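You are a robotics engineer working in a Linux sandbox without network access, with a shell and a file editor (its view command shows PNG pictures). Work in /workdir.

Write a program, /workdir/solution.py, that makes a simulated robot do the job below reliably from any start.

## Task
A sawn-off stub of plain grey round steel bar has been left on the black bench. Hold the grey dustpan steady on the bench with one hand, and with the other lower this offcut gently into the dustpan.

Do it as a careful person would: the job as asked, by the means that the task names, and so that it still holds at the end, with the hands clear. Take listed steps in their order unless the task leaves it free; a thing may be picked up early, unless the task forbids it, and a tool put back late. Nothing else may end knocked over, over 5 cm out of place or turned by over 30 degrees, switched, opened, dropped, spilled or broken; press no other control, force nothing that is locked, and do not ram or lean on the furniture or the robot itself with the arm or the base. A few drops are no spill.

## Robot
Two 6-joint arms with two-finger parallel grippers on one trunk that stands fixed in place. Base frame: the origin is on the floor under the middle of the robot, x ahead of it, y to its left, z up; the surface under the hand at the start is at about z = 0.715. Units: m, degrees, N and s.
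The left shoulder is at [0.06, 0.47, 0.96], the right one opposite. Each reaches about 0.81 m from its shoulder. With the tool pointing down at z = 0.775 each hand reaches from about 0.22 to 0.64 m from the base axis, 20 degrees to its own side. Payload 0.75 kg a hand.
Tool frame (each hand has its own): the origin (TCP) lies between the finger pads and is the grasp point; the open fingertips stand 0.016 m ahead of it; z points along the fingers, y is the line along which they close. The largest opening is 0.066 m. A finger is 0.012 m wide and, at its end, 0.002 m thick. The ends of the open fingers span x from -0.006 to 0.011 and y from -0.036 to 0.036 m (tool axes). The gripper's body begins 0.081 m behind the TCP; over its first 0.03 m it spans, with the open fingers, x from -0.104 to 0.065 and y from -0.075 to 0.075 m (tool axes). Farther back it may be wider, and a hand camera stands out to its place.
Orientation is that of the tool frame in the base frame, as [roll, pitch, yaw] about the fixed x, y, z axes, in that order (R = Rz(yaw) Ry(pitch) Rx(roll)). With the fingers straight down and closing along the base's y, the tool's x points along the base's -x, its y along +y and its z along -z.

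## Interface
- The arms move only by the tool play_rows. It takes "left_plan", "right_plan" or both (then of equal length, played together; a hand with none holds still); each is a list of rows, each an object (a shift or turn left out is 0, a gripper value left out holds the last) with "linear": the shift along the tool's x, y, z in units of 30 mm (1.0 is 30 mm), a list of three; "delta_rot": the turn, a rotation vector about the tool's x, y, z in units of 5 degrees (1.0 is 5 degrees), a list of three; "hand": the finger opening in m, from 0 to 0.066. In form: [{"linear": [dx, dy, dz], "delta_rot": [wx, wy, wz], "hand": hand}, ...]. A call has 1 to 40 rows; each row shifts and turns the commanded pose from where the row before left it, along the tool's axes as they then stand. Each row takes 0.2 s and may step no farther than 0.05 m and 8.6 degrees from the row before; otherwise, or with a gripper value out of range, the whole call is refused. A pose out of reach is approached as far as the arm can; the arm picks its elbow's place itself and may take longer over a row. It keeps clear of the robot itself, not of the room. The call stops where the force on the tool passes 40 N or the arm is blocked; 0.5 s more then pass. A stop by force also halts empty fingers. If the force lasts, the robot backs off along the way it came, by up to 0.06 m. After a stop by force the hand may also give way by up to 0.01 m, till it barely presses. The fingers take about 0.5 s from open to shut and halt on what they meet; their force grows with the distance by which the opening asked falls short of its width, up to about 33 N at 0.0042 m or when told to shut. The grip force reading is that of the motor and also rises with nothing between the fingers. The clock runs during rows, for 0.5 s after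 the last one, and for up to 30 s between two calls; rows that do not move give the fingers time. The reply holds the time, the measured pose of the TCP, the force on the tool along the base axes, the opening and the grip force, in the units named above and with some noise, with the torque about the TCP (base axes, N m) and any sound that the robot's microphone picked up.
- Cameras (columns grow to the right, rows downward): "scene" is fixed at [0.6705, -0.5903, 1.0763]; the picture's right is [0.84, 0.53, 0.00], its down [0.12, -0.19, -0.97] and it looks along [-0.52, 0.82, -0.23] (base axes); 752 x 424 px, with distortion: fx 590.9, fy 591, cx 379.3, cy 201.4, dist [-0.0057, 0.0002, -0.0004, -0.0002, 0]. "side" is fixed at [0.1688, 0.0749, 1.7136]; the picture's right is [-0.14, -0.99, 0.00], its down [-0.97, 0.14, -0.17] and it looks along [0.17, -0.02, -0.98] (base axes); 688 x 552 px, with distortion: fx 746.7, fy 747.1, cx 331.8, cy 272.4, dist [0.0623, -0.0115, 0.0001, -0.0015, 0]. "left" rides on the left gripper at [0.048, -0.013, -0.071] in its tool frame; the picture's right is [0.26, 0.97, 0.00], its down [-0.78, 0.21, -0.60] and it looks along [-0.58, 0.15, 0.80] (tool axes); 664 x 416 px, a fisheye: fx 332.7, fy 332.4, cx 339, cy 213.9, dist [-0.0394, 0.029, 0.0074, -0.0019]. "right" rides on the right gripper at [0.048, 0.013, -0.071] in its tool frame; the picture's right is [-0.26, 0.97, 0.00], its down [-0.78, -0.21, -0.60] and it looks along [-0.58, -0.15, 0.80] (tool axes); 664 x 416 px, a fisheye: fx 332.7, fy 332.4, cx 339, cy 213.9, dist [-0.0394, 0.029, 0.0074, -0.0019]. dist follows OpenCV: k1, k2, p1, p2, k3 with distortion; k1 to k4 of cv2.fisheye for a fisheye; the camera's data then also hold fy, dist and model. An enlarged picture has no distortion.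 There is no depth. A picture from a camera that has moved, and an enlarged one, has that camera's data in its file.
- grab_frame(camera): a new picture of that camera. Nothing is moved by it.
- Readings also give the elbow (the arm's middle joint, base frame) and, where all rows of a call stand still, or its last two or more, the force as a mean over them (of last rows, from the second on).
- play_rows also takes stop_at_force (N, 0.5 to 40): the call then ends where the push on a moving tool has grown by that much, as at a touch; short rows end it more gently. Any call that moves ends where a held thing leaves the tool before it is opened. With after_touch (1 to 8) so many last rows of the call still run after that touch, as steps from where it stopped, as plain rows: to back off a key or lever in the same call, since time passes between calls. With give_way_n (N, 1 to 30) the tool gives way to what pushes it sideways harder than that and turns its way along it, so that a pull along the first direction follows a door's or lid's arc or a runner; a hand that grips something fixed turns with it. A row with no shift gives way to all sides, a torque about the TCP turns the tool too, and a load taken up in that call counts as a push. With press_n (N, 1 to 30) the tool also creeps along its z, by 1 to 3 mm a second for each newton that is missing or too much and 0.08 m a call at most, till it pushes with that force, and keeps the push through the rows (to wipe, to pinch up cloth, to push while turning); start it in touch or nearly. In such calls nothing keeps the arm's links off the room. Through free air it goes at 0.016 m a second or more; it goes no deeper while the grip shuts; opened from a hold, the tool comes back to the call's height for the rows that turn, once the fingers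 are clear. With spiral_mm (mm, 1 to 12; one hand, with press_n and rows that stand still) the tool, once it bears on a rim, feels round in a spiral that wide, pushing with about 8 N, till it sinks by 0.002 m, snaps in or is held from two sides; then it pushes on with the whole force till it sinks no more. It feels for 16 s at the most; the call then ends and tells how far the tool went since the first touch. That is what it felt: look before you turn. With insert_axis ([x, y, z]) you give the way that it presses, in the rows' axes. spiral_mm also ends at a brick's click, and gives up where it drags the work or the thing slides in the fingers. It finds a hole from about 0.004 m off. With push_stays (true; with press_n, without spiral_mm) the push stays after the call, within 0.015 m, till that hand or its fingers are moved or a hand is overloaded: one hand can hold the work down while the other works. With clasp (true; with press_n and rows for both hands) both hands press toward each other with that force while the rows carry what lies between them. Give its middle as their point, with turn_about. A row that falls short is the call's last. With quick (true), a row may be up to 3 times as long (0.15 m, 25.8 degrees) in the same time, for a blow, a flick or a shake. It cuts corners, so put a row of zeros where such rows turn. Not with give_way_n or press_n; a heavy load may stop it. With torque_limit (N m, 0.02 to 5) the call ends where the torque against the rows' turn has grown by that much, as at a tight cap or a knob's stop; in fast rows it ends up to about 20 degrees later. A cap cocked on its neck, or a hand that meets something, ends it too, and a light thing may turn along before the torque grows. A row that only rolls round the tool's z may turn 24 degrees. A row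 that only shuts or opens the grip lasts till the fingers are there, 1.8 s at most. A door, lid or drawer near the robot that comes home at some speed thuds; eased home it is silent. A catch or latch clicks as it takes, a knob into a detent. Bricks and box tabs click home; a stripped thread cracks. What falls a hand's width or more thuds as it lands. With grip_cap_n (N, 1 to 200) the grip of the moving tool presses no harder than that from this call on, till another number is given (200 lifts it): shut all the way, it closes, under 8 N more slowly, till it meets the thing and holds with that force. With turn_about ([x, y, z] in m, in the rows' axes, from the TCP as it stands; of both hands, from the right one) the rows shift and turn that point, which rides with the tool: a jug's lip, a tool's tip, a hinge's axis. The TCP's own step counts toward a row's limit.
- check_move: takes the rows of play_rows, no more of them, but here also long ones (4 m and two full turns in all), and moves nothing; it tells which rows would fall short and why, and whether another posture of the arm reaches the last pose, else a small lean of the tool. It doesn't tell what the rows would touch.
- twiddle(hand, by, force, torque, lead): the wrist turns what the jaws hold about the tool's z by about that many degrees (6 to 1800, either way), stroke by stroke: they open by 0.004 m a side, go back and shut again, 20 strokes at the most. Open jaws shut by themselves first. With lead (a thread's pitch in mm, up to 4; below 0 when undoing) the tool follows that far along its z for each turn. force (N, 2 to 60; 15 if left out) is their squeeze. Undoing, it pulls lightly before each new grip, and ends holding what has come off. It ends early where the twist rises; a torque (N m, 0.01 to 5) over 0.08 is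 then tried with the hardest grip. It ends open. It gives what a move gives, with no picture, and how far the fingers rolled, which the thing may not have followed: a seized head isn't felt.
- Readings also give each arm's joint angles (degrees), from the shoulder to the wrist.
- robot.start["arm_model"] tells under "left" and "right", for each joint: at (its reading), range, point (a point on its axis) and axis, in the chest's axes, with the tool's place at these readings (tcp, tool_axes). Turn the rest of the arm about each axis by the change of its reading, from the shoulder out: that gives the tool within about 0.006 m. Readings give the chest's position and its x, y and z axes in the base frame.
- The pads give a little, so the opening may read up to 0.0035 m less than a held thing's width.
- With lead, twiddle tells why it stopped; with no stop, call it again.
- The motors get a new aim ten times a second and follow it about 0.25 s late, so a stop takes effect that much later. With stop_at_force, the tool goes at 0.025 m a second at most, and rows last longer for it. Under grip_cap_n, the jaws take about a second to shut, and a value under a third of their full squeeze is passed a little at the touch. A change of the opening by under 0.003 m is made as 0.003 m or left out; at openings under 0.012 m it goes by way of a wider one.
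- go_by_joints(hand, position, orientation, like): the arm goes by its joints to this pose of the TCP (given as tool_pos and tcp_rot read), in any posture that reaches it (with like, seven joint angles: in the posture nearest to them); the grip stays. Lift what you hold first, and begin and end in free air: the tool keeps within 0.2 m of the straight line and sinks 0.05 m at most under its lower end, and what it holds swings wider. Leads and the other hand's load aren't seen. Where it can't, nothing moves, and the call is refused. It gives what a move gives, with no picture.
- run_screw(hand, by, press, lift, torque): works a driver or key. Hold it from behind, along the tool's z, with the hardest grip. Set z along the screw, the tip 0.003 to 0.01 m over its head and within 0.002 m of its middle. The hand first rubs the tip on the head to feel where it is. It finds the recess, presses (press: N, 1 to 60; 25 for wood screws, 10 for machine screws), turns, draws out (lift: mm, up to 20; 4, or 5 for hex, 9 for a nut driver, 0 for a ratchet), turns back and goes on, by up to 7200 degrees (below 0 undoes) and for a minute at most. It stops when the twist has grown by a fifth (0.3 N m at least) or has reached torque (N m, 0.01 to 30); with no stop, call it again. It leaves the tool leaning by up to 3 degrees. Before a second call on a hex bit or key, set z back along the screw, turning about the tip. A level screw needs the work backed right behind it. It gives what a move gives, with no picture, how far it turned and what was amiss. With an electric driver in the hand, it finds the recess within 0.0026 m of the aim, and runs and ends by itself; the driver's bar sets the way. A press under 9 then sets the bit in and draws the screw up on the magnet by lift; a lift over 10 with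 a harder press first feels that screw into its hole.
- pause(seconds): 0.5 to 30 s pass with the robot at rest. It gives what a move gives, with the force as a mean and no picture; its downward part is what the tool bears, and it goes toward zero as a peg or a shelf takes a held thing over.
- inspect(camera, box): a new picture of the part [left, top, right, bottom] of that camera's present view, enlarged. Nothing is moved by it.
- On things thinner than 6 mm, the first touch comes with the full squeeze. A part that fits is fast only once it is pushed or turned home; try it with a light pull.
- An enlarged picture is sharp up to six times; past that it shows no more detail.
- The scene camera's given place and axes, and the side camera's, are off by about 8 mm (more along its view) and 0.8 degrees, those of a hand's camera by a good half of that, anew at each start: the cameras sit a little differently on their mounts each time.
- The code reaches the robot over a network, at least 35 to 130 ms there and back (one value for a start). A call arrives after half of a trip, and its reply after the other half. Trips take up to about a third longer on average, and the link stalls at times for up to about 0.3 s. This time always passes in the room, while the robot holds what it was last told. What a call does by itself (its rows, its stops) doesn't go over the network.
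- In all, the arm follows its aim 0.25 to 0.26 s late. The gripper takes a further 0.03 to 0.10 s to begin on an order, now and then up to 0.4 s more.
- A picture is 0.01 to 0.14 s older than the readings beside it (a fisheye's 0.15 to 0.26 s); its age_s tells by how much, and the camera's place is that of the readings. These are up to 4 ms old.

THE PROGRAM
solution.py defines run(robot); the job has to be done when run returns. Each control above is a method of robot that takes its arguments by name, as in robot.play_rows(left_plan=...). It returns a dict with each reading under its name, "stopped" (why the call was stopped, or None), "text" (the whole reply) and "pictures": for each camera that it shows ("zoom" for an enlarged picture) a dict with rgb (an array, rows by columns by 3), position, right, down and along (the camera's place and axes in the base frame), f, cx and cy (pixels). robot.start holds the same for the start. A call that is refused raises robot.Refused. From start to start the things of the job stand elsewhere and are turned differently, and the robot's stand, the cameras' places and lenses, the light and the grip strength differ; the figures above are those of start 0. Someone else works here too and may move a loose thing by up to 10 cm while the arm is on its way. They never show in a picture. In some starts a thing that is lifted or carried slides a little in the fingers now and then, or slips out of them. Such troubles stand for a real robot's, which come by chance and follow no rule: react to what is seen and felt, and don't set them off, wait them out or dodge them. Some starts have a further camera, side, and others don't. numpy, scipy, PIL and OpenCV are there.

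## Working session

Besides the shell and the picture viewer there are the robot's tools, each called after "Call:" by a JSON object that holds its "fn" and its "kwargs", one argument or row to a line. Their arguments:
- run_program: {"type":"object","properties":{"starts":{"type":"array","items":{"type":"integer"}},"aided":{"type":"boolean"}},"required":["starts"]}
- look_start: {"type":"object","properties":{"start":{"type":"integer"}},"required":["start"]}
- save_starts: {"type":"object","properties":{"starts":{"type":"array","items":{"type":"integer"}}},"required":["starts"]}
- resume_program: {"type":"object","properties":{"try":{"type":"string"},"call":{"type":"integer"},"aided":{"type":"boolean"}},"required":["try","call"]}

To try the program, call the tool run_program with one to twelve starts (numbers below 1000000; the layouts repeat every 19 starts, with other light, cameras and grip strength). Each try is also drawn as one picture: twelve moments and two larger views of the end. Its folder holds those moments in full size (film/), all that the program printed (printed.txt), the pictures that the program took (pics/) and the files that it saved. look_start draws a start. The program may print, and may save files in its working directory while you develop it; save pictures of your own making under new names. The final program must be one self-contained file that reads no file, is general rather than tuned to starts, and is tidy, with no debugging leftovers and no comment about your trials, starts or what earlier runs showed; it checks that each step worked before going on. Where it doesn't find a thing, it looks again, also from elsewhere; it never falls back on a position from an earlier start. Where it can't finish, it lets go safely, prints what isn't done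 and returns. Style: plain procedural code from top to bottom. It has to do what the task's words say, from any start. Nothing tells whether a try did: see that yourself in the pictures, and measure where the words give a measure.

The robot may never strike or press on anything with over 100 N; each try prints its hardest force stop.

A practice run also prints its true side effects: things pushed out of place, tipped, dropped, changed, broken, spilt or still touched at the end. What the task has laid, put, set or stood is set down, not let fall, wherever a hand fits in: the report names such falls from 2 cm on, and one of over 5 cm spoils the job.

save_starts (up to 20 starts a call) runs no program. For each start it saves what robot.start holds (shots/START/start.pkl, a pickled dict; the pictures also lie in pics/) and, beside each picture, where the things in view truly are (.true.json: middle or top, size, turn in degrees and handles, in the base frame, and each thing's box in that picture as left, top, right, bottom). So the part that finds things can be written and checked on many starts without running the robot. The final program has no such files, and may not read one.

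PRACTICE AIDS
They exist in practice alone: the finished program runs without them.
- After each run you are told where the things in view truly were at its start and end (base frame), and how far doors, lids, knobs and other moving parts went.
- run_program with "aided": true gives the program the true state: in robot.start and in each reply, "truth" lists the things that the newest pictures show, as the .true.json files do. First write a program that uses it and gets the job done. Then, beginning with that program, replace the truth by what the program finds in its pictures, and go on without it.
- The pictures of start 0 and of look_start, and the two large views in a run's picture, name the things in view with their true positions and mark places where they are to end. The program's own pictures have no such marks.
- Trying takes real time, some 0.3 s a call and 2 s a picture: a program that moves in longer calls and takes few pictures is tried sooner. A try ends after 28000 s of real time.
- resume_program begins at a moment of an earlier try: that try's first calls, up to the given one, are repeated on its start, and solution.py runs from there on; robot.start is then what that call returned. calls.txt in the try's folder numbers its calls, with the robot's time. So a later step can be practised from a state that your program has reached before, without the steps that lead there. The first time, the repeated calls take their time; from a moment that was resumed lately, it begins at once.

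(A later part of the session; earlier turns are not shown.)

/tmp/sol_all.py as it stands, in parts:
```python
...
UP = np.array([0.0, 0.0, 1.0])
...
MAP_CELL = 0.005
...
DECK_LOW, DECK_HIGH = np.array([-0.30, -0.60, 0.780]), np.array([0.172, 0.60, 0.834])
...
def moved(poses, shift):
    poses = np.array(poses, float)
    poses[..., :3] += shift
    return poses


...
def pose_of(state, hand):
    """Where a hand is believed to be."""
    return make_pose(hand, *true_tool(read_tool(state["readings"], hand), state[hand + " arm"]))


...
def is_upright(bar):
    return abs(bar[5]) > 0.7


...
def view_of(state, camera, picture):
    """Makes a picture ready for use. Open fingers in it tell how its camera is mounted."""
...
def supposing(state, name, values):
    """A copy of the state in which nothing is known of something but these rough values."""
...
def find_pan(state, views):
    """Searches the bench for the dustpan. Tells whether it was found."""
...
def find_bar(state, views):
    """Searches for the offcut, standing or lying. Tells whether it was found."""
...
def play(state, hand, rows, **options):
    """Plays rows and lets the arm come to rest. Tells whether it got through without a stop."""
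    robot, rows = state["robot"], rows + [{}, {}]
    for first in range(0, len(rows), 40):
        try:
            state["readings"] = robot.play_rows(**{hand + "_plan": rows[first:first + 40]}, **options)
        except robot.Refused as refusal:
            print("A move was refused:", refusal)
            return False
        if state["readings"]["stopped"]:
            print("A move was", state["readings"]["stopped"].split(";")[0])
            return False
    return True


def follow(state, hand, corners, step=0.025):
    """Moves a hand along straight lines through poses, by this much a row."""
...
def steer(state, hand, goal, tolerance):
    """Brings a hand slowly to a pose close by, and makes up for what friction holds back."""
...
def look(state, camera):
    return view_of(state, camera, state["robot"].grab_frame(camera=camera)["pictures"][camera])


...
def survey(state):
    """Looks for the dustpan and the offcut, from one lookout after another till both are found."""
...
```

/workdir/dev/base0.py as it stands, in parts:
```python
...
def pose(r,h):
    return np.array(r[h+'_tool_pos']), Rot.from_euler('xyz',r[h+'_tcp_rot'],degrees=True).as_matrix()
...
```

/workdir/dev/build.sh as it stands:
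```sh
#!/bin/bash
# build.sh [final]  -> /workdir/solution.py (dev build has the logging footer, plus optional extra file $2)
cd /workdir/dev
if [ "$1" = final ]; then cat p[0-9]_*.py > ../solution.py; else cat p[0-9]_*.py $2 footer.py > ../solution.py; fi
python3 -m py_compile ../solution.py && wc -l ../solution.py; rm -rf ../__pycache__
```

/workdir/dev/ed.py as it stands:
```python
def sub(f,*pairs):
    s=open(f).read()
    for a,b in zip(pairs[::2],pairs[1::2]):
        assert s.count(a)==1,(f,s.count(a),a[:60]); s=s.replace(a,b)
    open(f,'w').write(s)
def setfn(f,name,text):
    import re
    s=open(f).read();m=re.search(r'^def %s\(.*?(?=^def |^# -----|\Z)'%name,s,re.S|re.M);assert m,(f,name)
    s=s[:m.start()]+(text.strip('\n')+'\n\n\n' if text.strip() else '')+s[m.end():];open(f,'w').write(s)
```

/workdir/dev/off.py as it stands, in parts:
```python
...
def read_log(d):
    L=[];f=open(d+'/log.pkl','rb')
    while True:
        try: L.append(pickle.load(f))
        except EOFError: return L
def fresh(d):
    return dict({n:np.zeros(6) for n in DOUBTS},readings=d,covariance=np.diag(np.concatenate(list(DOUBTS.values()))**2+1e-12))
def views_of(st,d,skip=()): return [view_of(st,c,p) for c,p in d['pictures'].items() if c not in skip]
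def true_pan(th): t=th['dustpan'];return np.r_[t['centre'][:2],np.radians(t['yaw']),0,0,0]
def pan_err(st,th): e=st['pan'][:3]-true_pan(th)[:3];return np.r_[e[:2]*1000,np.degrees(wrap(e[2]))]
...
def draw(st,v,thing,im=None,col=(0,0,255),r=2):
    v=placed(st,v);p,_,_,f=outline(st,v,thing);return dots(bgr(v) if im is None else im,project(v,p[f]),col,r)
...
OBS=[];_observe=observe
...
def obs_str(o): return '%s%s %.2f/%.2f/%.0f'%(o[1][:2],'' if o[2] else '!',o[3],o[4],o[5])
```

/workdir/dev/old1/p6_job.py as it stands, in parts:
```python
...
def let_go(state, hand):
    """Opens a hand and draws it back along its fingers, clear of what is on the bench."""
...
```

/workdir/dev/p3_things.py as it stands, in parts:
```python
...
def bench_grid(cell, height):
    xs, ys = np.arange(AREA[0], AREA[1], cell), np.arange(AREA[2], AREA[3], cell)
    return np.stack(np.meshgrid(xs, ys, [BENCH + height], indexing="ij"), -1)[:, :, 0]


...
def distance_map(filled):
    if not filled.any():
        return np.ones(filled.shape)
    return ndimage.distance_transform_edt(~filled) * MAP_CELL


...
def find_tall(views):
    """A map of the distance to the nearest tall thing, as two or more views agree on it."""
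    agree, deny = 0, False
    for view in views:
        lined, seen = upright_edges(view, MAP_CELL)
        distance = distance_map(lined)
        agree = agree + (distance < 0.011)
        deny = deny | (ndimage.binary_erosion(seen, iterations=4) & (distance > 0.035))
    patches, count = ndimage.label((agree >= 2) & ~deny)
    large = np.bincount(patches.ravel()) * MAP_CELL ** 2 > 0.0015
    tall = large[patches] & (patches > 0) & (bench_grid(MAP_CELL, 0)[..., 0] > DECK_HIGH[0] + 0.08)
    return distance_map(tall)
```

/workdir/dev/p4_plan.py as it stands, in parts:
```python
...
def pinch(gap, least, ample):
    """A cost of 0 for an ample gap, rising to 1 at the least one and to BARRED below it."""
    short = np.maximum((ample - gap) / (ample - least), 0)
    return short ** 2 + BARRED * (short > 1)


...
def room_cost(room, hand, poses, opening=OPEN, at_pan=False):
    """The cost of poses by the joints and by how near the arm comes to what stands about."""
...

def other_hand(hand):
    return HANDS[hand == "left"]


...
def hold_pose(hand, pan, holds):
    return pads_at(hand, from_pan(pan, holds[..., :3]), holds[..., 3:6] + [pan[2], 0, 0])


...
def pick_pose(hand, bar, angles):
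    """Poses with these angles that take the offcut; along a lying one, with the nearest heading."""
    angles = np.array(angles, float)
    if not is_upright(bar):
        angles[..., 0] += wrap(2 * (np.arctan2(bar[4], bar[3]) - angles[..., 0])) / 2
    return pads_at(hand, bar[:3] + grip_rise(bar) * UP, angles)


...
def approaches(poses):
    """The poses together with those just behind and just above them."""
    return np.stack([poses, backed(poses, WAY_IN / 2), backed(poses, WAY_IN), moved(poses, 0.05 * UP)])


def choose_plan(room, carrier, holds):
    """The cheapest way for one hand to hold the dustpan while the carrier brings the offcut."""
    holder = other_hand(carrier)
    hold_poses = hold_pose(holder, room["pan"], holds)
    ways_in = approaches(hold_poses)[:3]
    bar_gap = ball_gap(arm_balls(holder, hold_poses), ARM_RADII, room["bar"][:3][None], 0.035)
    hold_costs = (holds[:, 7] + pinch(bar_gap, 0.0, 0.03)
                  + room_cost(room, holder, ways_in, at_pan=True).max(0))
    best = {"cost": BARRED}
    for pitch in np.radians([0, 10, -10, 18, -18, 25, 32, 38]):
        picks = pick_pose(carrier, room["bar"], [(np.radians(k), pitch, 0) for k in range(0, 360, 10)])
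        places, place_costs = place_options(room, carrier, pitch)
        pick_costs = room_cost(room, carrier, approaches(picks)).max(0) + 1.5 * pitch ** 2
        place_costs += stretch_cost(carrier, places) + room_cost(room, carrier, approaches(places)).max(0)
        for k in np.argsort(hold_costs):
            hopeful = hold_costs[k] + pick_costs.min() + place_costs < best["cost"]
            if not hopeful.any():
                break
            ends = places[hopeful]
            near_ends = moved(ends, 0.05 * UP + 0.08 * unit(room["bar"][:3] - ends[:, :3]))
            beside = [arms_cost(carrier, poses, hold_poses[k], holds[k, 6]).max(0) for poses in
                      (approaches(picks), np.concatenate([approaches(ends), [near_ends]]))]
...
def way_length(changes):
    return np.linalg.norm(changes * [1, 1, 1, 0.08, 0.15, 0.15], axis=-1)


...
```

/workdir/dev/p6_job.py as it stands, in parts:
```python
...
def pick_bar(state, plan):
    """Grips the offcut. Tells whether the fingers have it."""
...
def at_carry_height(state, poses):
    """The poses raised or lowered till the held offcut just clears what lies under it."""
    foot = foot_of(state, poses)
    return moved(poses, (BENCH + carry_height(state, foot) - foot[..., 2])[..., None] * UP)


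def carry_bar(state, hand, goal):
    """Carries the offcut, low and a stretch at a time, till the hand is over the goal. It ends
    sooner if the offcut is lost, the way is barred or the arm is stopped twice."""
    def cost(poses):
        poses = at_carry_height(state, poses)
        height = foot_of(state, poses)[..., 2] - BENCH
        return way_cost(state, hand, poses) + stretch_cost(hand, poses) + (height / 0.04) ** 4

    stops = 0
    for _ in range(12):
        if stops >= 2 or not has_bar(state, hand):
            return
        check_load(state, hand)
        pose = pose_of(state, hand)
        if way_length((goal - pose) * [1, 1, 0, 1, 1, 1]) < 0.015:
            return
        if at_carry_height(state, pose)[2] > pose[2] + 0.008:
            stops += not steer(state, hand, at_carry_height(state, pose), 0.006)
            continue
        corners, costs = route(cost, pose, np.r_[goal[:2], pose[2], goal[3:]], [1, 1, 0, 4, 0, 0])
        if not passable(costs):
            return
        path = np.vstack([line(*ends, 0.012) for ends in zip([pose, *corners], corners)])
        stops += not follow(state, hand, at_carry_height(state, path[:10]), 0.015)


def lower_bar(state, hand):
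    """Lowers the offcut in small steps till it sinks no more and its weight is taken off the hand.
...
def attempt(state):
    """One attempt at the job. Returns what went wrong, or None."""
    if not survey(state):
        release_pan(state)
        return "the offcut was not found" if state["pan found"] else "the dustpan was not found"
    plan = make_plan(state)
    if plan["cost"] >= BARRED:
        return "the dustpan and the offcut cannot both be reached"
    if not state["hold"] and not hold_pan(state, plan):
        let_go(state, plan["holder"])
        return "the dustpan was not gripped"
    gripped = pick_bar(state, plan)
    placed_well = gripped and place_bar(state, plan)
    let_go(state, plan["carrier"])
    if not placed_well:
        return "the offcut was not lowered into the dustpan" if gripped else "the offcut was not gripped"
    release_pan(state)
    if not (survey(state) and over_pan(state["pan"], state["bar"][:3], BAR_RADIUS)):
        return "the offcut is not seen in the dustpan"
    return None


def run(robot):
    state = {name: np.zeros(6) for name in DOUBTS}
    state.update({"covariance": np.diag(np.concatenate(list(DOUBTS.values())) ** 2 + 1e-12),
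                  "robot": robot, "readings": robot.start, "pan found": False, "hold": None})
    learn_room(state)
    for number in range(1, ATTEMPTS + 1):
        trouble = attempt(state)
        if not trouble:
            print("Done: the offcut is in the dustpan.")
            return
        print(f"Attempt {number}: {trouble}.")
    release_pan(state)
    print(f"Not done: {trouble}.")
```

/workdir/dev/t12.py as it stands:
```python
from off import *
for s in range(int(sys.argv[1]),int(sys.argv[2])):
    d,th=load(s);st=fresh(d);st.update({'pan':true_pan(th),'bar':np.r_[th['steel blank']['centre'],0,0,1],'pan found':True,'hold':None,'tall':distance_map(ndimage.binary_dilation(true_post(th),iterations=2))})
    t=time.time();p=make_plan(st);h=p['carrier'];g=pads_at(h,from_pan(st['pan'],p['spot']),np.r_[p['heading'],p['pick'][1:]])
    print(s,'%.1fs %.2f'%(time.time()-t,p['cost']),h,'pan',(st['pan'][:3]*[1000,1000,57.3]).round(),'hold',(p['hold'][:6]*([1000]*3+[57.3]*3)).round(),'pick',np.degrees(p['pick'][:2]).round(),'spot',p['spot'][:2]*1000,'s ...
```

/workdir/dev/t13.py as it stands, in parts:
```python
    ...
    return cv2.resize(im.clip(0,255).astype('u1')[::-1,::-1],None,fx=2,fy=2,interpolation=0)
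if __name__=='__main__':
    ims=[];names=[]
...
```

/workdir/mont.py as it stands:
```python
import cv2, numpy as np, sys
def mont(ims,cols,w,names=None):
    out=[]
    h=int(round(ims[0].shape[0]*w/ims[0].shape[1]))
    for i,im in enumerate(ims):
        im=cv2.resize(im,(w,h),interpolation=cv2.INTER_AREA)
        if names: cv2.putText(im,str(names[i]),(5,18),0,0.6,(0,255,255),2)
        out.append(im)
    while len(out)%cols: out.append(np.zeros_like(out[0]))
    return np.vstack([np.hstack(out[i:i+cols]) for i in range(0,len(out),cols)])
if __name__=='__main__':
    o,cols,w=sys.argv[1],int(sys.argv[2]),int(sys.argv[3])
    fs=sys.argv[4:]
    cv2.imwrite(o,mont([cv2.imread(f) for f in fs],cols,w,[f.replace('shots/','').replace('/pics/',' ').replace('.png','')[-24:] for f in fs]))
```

View /workdir/v/b.jpg

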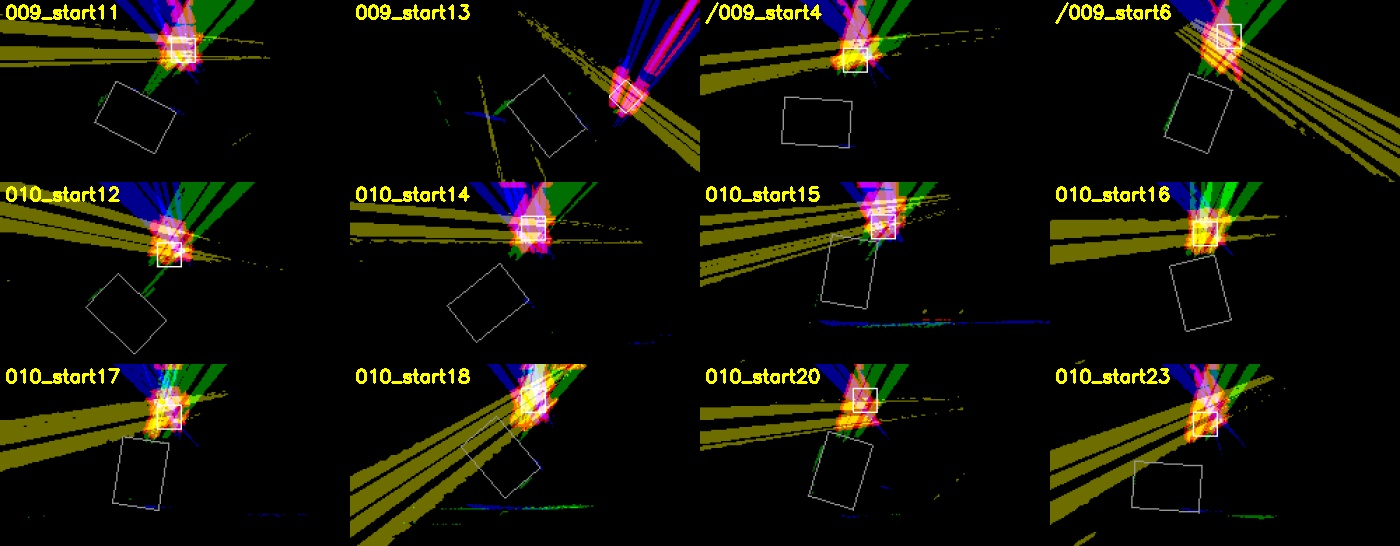

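```bash
cd /workdir/dev; export OMP_NUM_THREADS=1; python3 - <<'EOF'
from ed import *
sub('p3_things.py','''    patches, count = ndimage.label((agree >= 2) & ~deny)
    large = np.bincount(patches.ravel()) * MAP_CELL ** 2 > 0.0015
    tall = large[patches] & (patches > 0) & (bench_grid(MAP_CELL, 0)[..., 0] > DECK_HIGH[0] + 0.08)
    return distance_map(tall)
''','''    off_deck = bench_grid(MAP_CELL, 0)[..., 0] > DECK_HIGH[0] + 0.08
    patches, _ = ndimage.label((agree >= 2) & ~deny & off_deck)
    large = np.bincount(patches.ravel()) * MAP_CELL ** 2 > 0.003
    return distance_map(large[patches] & (patches > 0))
''')
sub('p6_job.py','''        if at_carry_height(state, pose)[2] > pose[2] + 0.008:
            stops += not steer(state, hand, at_carry_height(state, pose), 0.006)
            continue
''','','''        stops += not follow(state, hand, at_carry_height(state, path[:10]), 0.015)
''','''        here, path = at_carry_height(state, pose), at_carry_height(state, path[:10])
        too_low = min(here[2], path[:3, 2].min()) > pose[2] + 0.012
        stops += not follow(state, hand, [here] if too_low else path, 0.015)
''','for _ in range(12):','for _ in range(16):',
'''        let_go(state, plan["holder"])
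        return "the dustpan''','''        state["failed"].append(hold_pose(plan["holder"], state["pan"], plan["hold"]))
        let_go(state, plan["holder"])
        return "the dustpan''',
'''    if not placed_well:
''','''    if not placed_well:
        state["failed"].append(pick_pose(plan["carrier"], state["bar"], plan["pick"]))
''','''"robot": robot, "readings": robot.start, "pan found": False, "hold": None})''','''"robot": robot, "readings": robot.start,
                  "pan found": False, "hold": None, "failed": []})''')
sub('p4_plan.py','''def other_hand(''','''def retry_cost(room, poses):
    """The cost of poses by how much they are like grips that have already failed."""
    return sum(np.exp(-(way_length(poses - failed) / 0.04) ** 2) for failed in room["failed"])


def other_hand(''','''pinch(bar_gap, 0.0, 0.03)
''','''pinch(bar_gap, 0.0, 0.03) + retry_cost(room, hold_poses)
''','''        pick_costs = room_cost(room, carrier, approaches(picks)).max(0) + 1.5 * pitch ** 2
''','''        pick_costs = (room_cost(room, carrier, approaches(picks)).max(0) + 1.5 * pitch ** 2
                      + retry_cost(room, picks))
''')
EOF
sed -i "s/'hold':None,/'hold':None,'failed':[],/" t12.py
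cat > x_topple.py <<'EOF'

# experiment: first lay the offcut down, then do the job
_attempt = attempt
def attempt(state):
    if not state.get("toppled"):
        state["toppled"] = True
        survey(state)
        best = None
        for h in range(0, 360, 15):
            a = np.array([np.radians(h), np.radians(38), 0])
            p = pick_pose("right", state["bar"], a); q = p.copy(); q[4] = np.radians(-12)
            c = room_cost(state, "right", approaches(p)).max() + room_cost(state, "right", approaches(q)).max() + np.random.rand() * 2
            if best is None or c < best[0]: best = c, a
        if pick_bar(state, {"carrier": "right", "pick": best[1]}):
            p = pose_of(state, "right"); q = moved(p, 0.04 * UP); follow(state, "right", [q], 0.008)
            q = pose_of(state, "right"); q[4] = np.radians(-12); follow(state, "right", [q], 0.008)
            lower_bar(state, "right")
        else: state["toppled"] = False
        let_go(state, "right")
        return "toppled"
    return _attempt(state)
EOF
./build.sh dev x_topple.py
```

```text
1264 ../solution.py
```

Call:
{"fn": "run_program", "kwargs": {
  "starts": [22,26,33,35],
  "aided": true
}}

```text
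start 22: the program ran to its end; ended at 209 s after 118 calls; force stops 0; side effects: none; picture: runs/011_start22/film.png
truly, at the start (base frame, m): dustpan middle [0.35, 0.123, 0.747], turned -143.0 degrees; steel blank middle [0.3, -0.229, 0.745], turned 78.0 degrees; flanged bushing middle [0.511, -0.144, 0.732], turned -90.0 degrees; pocket tray middle [0.486, -0.22, 0.723], turned -90.0 degrees; flanged bushing middle [0.511, -0.195, 0.732], turned -50.0 degrees; flanged bushing middle [0.511, -0.245, 0.732], turned -10.0 degrees
truly, at the end (base frame, m): dustpan middle [0.352, 0.121, 0.747], turned -144.0 degrees; steel blank middle [0.318, 0.064, 0.741], turned -49.0 degrees; pocket tray middle [0.486, -0.22, 0.723], turned -90.0 degrees; flanged bushing middle [0.511, -0.195, 0.732], turned -50.0 degrees; flanged bushing middle [0.511, -0.245, 0.732], turned -10.0 degrees; flanged bushing middle [0.511, -0.144, 0.732], turned -90.0 degrees
truly, parts that move: bench scale tare button slides from 0 (shut) to 2 (open) mm: -0 at the start, -0 to -0 on the way, -0 at the end
Attempt 1: toppled.
Attempt 2: toppled.
Done: the offcut is in the dustpan.

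start 26: the program ran to its end; ended at 179 s after 103 calls; force stops 0; side effects: none; picture: runs/011_start26/film.png
truly, at the start (base frame, m): dustpan middle [0.374, 0.157, 0.747], turned -84.0 degrees; steel blank middle [0.339, -0.281, 0.745], turned 60.0 degrees; flanged bushing middle [0.53, -0.144, 0.732], turned -90.0 degrees; flanged bushing middle [0.53, -0.195, 0.732], turned -50.0 degrees; pocket tray middle [0.505, -0.22, 0.723], turned -90.0 degrees; flanged bushing middle [0.53, -0.245, 0.732], turned -10.0 degrees; marker pen middle [0.635, -0.21, 0.724], turned -82.0 degrees
truly, at the end (base frame, m): dustpan middle [0.378, 0.155, 0.747], turned -85.0 degrees; steel blank middle [0.345, 0.082, 0.741], turned 5.0 degrees; pocket tray middle [0.505, -0.22, 0.723], turned -90.0 degrees; flanged bushing middle [0.53, -0.195, 0.732], turned -50.0 degrees; flanged bushing middle [0.53, -0.245, 0.732], turned -10.0 degrees; flanged bushing middle [0.53, -0.144, 0.732], turned -90.0 degrees
truly, parts that move: bench scale tare button slides from 0 (shut) to 2 (open) mm: -0 at the start, -0 to -0 on the way, -0 at the end; gauge lifting lever turns from 0 (shut) to 60 (open) degrees: 0 at the start, 0 to 0 on the way, 0 at the end; gauge power button slides from 0 (shut) to 3 (open) mm: -0 at the start, -0 to -0 on the way, -0 at the end; gauge plunger slides from 0 (shut) to 21 (open) mm: -0 at the start, -0 to -0 on the way, -0 at the end
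Attempt 1: toppled.
Done: the offcut is in the dustpan.

start 33: the program ran to its end; ended at 205 s after 113 calls; force stops 0; side effects: none; picture: runs/011_start33/film.png
truly, at the start (base frame, m): dustpan middle [0.349, 0.178, 0.747], turned -141.0 degrees; steel blank middle [0.321, -0.234, 0.745], turned 170.0 degrees; flanged bushing middle [0.511, -0.194, 0.732], turned -90.0 degrees; flanged bushing middle [0.511, -0.245, 0.732], turned -50.0 degrees; pocket tray middle [0.486, -0.27, 0.723], turned -90.0 degrees; flanged bushing middle [0.511, -0.295, 0.732], turned -10.0 degrees; marker pen middle [0.616, -0.26, 0.724], turned -82.0 degrees
truly, at the end (base frame, m): dustpan middle [0.35, 0.178, 0.747], turned -141.0 degrees; steel blank middle [0.318, 0.101, 0.741], turned -50.0 degrees; pocket tray middle [0.486, -0.27, 0.723], turned -90.0 degrees; flanged bushing middle [0.511, -0.194, 0.732], turned -90.0 degrees; flanged bushing middle [0.511, -0.245, 0.732], turned -50.0 degrees; flanged bushing middle [0.511, -0.295, 0.732], turned -10.0 degrees
truly, parts that move: bench scale tare button slides from 0 (shut) to 2 (open) mm: -0 at the start, -0 to -0 on the way, -0 at the end
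Attempt 1: toppled.
A move was stopped in row 8 (right hand): the held thing left the tool
Attempt 2: the offcut was not lowered into the dustpan.
Done: the offcut is in the dustpan.

start 35: the program ran to its end; ended at 231 s after 133 calls; force stops 0; side effects: none; picture: runs/011_start35/film.png
truly, at the start (base frame, m): dustpan middle [0.341, 0.153, 0.747], turned -76.0 degrees; steel blank middle [0.295, -0.241, 0.745], turned 76.0 degrees; flanged bushing middle [0.49, -0.145, 0.732], turned -50.0 degrees; pocket tray middle [0.465, -0.17, 0.723], turned -90.0 degrees; flanged bushing middle [0.49, -0.195, 0.732], turned -10.0 degrees; flanged bushing middle [0.49, -0.094, 0.732], turned -90.0 degrees; marker pen middle [0.595, -0.16, 0.724], turned -82.0 degrees; hex key middle [0.655, -0.18, 0.717], turned -102.0 degrees; bench scale middle [0.52, -0.41, 0.724], turned -90.0 degrees; bench scale tare button middle [0.434, -0.465, 0.734], slid to -0.0 (shut 0.0, open 0.002)
truly, at the end (base frame, m): dustpan middle [0.346, 0.154, 0.747], turned -76.0 degrees; steel blank middle [0.323, 0.079, 0.741], turned 15.0 degrees; pocket tray middle [0.465, -0.17, 0.723], turned -90.0 degrees; flanged bushing middle [0.49, -0.195, 0.732], turned -10.0 degrees; flanged bushing middle [0.49, -0.145, 0.732], turned -50.0 degrees; flanged bushing middle [0.49, -0.094, 0.732], turned -90.0 degrees; bench scale tare button middle [0.434, -0.465, 0.734], slid to -0.0 (shut 0.0, open 0.002)
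truly, parts that move: bench scale tare button slides from 0 (shut) to 2 (open) mm: -0 at the start, -0 to -0 on the way, -0 at the end; gauge lifting lever turns from 0 (shut) to 60 (open) degrees: 0 at the start, 0 to 0 on the way, 0 at the end; gauge power button slides from 0 (shut) to 3 (open) mm: -0 at the start, -0 to -0 on the way, -0 at the end; gauge plunger slides from 0 (shut) to 21 (open) mm: -0 at the start, -0 to -0 on the way, -0 at the end
Attempt 1: toppled.
A move was stopped in row 8 (right hand): the held thing left the tool
Attempt 2: the offcut was not lowered into the dustpan.
Done: the offcut is in the dustpan.
```

```bash
cd /workdir/dev; export OMP_NUM_THREADS=1; python3 brief.py '011_*' | cut -c1-150; for s in 22 26 33 35; do Q=1 LO=30 python3 replay.py 011_start$s | grep 'find_bar\|plan\|obs bar\|steer' | cut -c1-170; done
```

```text
011_start22  pan dz0 t0 [ 2. -2. -1.] bar zmax 31 tmax 90 end [61. 26.] 90 r44.6/25N l25.3/12N r43.8/25N
011_start26  pan dz1 t0 [ 4. -2. -1.] bar zmax 31 tmax 91 end [ 70. -39.] 90 r43.9/26N l22.0/11N r43.9/26N
011_start33  pan dz0 t0 [1. 0. 0.] bar zmax 29 tmax 91 end [73. 40.] 90 r44.5/33N l21.8/10N r43.7/33N [65  the held thing left the tool] r43.7/33N
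011_start35  pan dz1 t0 [5. 1. 0.] bar zmax 40 tmax 90 end [ 67. -40.] 90 r44.1/23N l21.8/11N r43.9/23N [76  the held thing left the tool] r44.5/23N
```

View /workdir/runs/011_start35/film.png

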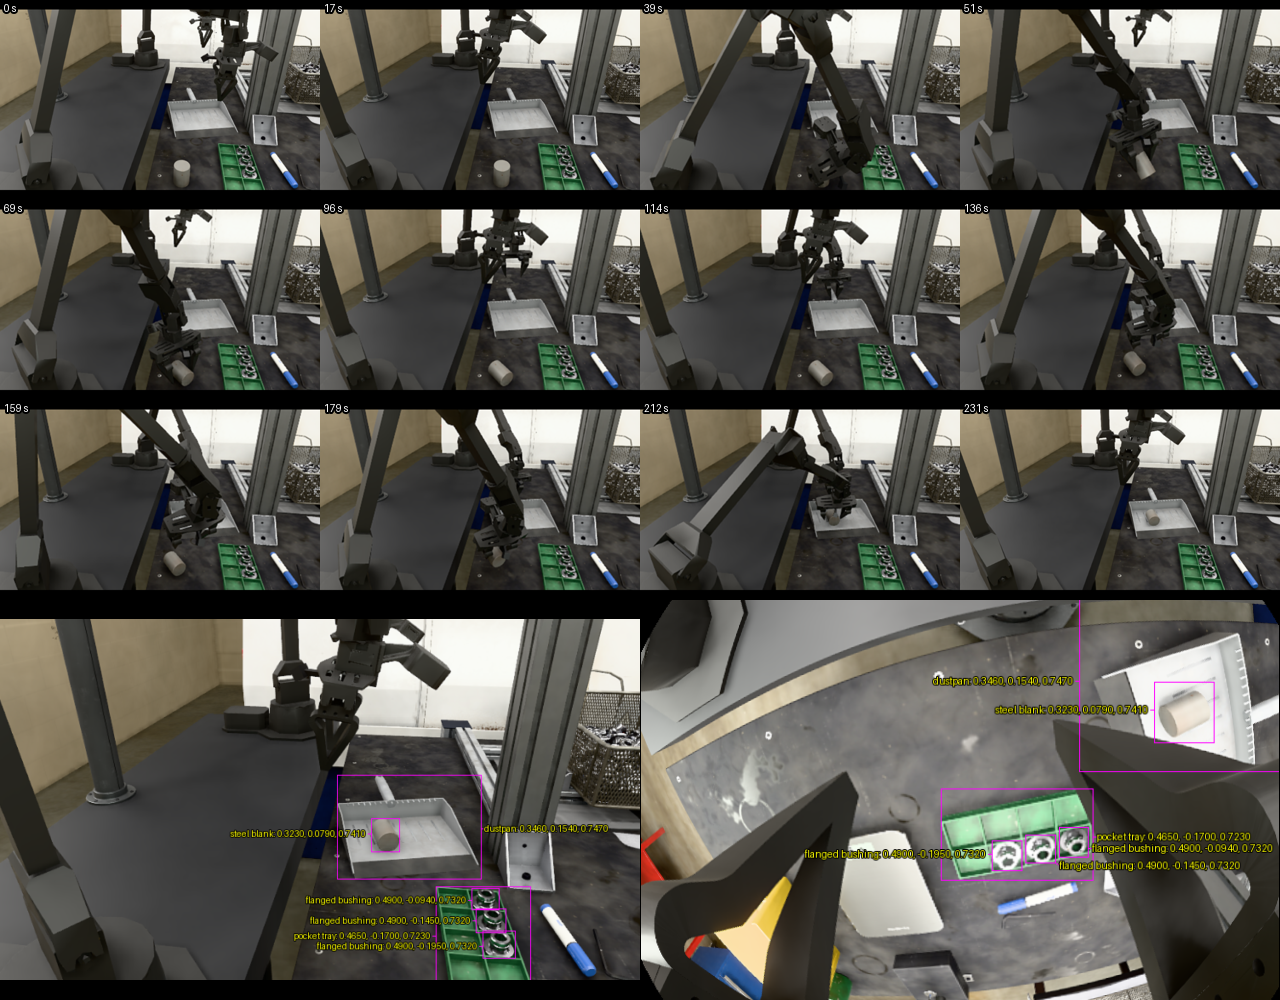

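```bash
cd /workdir/dev; export OMP_NUM_THREADS=1; cat > t15.py <<'EOF'
# all surveys in logs: margins of find_pan / find_bar.  t15.py globs [cams to skip]
from off import *
def surveys(d,skip):
    L=read_log(d);st=fresh(L[0][2]);th={};views_of(st,L[0][2],skip);run=[]
    for i,(n,k,r) in enumerate(L+[('end',{},{})]):
        if n=='grab_frame': run.append((k['camera'],r['pictures'][k['camera']]))
        else:
            if len(run)>=3 and run[-1][0]=='side' and run[-2][0]=='scene':
                s=dict(st);yield i,s,[view_of(s,c,p) for c,p in dict(run).items() if c not in skip],dict(th)
            run=[]
            if n=='play_rows': st['readings']=r
        for t in r.get('truth',[]): th[t['name']]=t
if __name__=='__main__':
  for d in sorted(sum((glob.glob('/workdir/runs/'+g) for g in sys.argv[1].split(',')),[])):
    o=[]
    for i,st,V,th in list(surveys(d,sys.argv[2:]))[:4]:
        OBS.clear();ok=find_pan(st,V);ps=sum(x[2] for x in OBS[-len(V):]);e=pan_err(st,th);ng=len(OBS)//len(V);OBS.clear()
        if not ok or np.abs(e).max()>25: o.append('%d PAN %s %s'%(i,ok,e));st.update(supposing(st,'pan',true_pan(th)))
        ok=find_bar(st,V);B=np.array(th['steel blank']['centre']);up=th['steel blank']['tilt']<45
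        good=lambda b:np.linalg.norm(b[:3]-B)<.025 and is_upright(b)==up
        o.append('%d:%s%s p%.1f%s %s/%.1f%s'%(i,'U' if up else 'L','p' if B[2]-.715-(.03 if up else .0225)>.002 else '',ps,'*'*(ng-1),'+'.join('%.1f'%max([0]+[x[2] for x in OBS if good(x[-1]) and x[1]==v['camera']]) for v in V).replace('0.','.'),max([0]+[x[2] for x in OBS if not good(x[-1])]),'' if ok and good(st['bar']) else ' WRONG' if ok else ' NONE'))
    print(d[-11:],' | '.join(o))
EOF
python3 t15.py '009_*,010_*,011_*' > /tmp/a.txt & python3 t15.py '009_*,010_*,011_*' side > /tmp/b.txt; wait; cat /tmp/a.txt; echo; grep 'PAN\|WRONG\|NONE' /tmp/b.txt
```

```text
009_start11 11:U p2.5 .4+.7+.9+.6/0.0 | 41:U p1.6 .0+.9+.6/0.0 | 50:U p1.6 .9+.9+.5/0.0
009_start13 11:U p2.2 .0+.7+.8+.6/0.0 | 63:Up p2.1 .7+.3+.8+.4/0.2
/009_start4 11:U p2.1 .0+.5+.8+.5/0.0 | 75:Up p2.0 .5+.6+.0+.0/0.6
/009_start6 11:U p2.9 .5+.8+.7+.5/0.3 | 65:Up p1.8 .4+.8+.6/0.3 | 123:Up p2.7 .0+.6+.8+.5/0.3
010_start12 11:U p1.7 .5+.7+.9+.7/0.0 | 31:U p1.5 .8+.9+.6/0.2 | 72:Up p1.6 .5+.5+.6+.0/0.0
010_start14 11:U p2.6 .6+.7+.8+.0/0.0 | 53:U p1.6 .7+.8+.0/0.2 | 101:Up p2.6 .0+.0+.8+.5/0.3
010_start15 10:U p2.4 .0+.8+.8+.9/0.5 | 29:U p1.5 .6+.0+.9/0.5 | 60:U p1.5 .7+.5+.7/0.0 | 95:U p1.4 .7+.0+.6/0.0
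010_start16 11:U p3.0 .0+.7+.8+.0/0.3 | 32:U p1.9 .5+.8+.6/0.3 | 80:Up p3.0 .6+.7+.7+.6/0.3
010_start17 11:U p2.0 .0+.9+.8+.7/0.7 | 63:Up p2.0 .0+.5+.9+.5/0.3
010_start18 11:U p2.0 .0+.7+.7+.7/0.3 | 75:Up p2.0 .0+.2+.8+.7/0.3
010_start20 11:U p2.6 .8+.7+.8+.6/0.0 | 73:Up p2.4 .0+.2+.4+.2/0.4
010_start23 11:U p1.7 .0+.6+.8+.6/0.0 | 35:U p1.1 .5+.8+.4/0.0 | 91:Up p1.6 .5+.4+.5+.0/0.0
011_start22 11:U p2.8 .0+.6+.8+.7/0.3 | 23:U p2.8 .0+.7+.7+.9/0.3 | 57:L p2.6 .0+.8+.0+1.0/0.5 | 119:Lp p2.7 .3+.5+.6+.3/0.6
011_start26 11:U p2.8 .0+.6+.8+.5/0.2 | 45:L p2.6 .0+.6+.7+.6/0.4 | 104:Lp p2.8 .0+.3+.6+.7/0.4
011_start33 11:U p2.2 .4+.7+.8+.8/0.5 | 35:L p2.1 .3+.8+.9+.5/0.6 | 72:L p1.4 .7+.9+.6/0.8 | 114:Lp p2.3 .0+.4+.5+.5/0.8
011_start35 11:U p2.8 .0+.6+.8+.0/0.3 | 50:L p2.7 .0+.7+.9+.0/0.5 | 83:L p1.8 .7+.8+.0/0.6 | 134:Lp p2.8 .0+.6+.6+.6/0.3

010_start17 11 PAN True [-4.4 27.3 -1.4] | 11:U p1.3 .0+1.0+.8/0.2 | 63:Up p1.3 .0+.0+.0/0.9 WRONG
011_start22 11:U p1.9 .0+.6+.8/0.2 | 23:U p1.8 .0+.7+.7/0.3 | 57:L p1.7 .0+.8+.0/0.7 WRONG | 119:Lp p1.8 .3+.5+.6/0.6
```

```bash
cd /workdir/dev; export OMP_NUM_THREADS=1; cat > t16.py <<'EOF'
from t15 import *
ims=[];names=[]
for a in sys.argv[1:]:
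    d,n,*skip=a.split(':')
    for i,st,V,th in surveys('/workdir/runs/'+d,skip):
        if i!=int(n): continue
        OBS.clear();find_pan(st,V);print(a,pan_err(st,th),[obs_str(o) for o in OBS]);OBS.clear();ok=find_bar(st,V)
        print(' true',th['steel blank']['centre'],'got',ok,st['bar']*[1000,1000,1000,1,1,1])
        for o in OBS:
            if o[2] or np.linalg.norm(o[-1][:3]-th['steel blank']['centre'])<.03: print('   ',obs_str(o),(o[-1]*[1000,1000,1000,10,10,10]).round().astype(int).tolist())
        for v in V: ims.append(cv2.resize(draw(st,v,'bar',draw(st,v,'pan',None,(0,255,0),1),r=1),(664,416)));names.append(a+' '+v['camera'])
cv2.imwrite('/workdir/v/b.jpg',mont(ims,3,600,names))
EOF
python3 t16.py 010_start17:63:side 011_start22:57:side 010_start20:73:side
```

```text
010_start17:63:side [-5.4 24.7 -2. ] ['sc 0.69/1.00/1', 'le 0.87/0.82/11', 'ri 0.65/0.46/1']
 true [0.337, 0.11, 0.749] got True [334.6 136.7 748.9   0.   -0.    1. ]
    sc 0.93/1.00/0 [335, 136, 749, 0, 0, 10]
    ri 0.75/0.83/0 [335, 137, 749, 0, 0, 10]
    le 0.78/0.49/3 [327, 142, 749, 0, 0, 10]
    ri 0.71/0.83/2 [328, 141, 749, 0, 0, 10]
    le 0.55/1.00/0 [743, 89, 745, 0, 0, 10]
    sc 0.51/1.00/0 [600, -53, 745, 0, 0, 10]
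011_start22:57:side [-3.7 -2.8 -0.2] ['le 0.92/0.77/1', 'sc 0.85/1.00/4', 'ri 0.94/0.34/0']
 true [0.276, -0.305, 0.738] got True [667.4 294.1 737.4   1.   -0.   -0. ]
    ri! 0.49/1.00/0 [271, -308, 745, 0, 0, 10]
    le 0.54/1.00/0 [748, 71, 745, 0, 0, 10]
    ri! 0.43/1.00/0 [270, -291, 745, 0, 0, 10]
    ri 0.86/1.00/0 [272, -306, 737, 2, -10, 0]
    ri 0.80/1.00/0 [465, -290, 738, 10, 0, 0]
    sc 0.57/1.00/2 [576, 5, 737, 10, 0, 0]
    le 0.74/1.00/0 [669, 295, 737, 10, 0, 0]
    sc 0.76/0.57/1 [667, 294, 737, 10, 0, 0]
010_start20:73:side [ 0.1 -7.5  0.2] ['sc 0.80/1.00/1', 'le 0.92/0.74/2', 'ri 0.85/0.65/1']
 true [0.372, 0.116, 0.748] got True [372.6 106.1 748.8  -0.   -0.    1. ]
    sc 0.65/1.00/0 [373, 104, 749, 0, 0, 10]
    ri 0.54/1.00/1 [373, 106, 749, 0, 0, 10]
    sc 0.51/1.00/0 [595, 49, 745, 0, 0, 10]
    sc 0.59/1.00/0 [567, 202, 745, 0, 0, 10]
    sc 0.58/1.00/0 [563, 218, 745, 0, 0, 10]
    sc 0.64/1.00/0 [360, 146, 742, 3, -9, 0]
    le 0.72/1.00/0 [682, 343, 737, 10, 0, 0]
    le 0.50/1.00/1 [254, 119, 742, -3, -9, 0]
```

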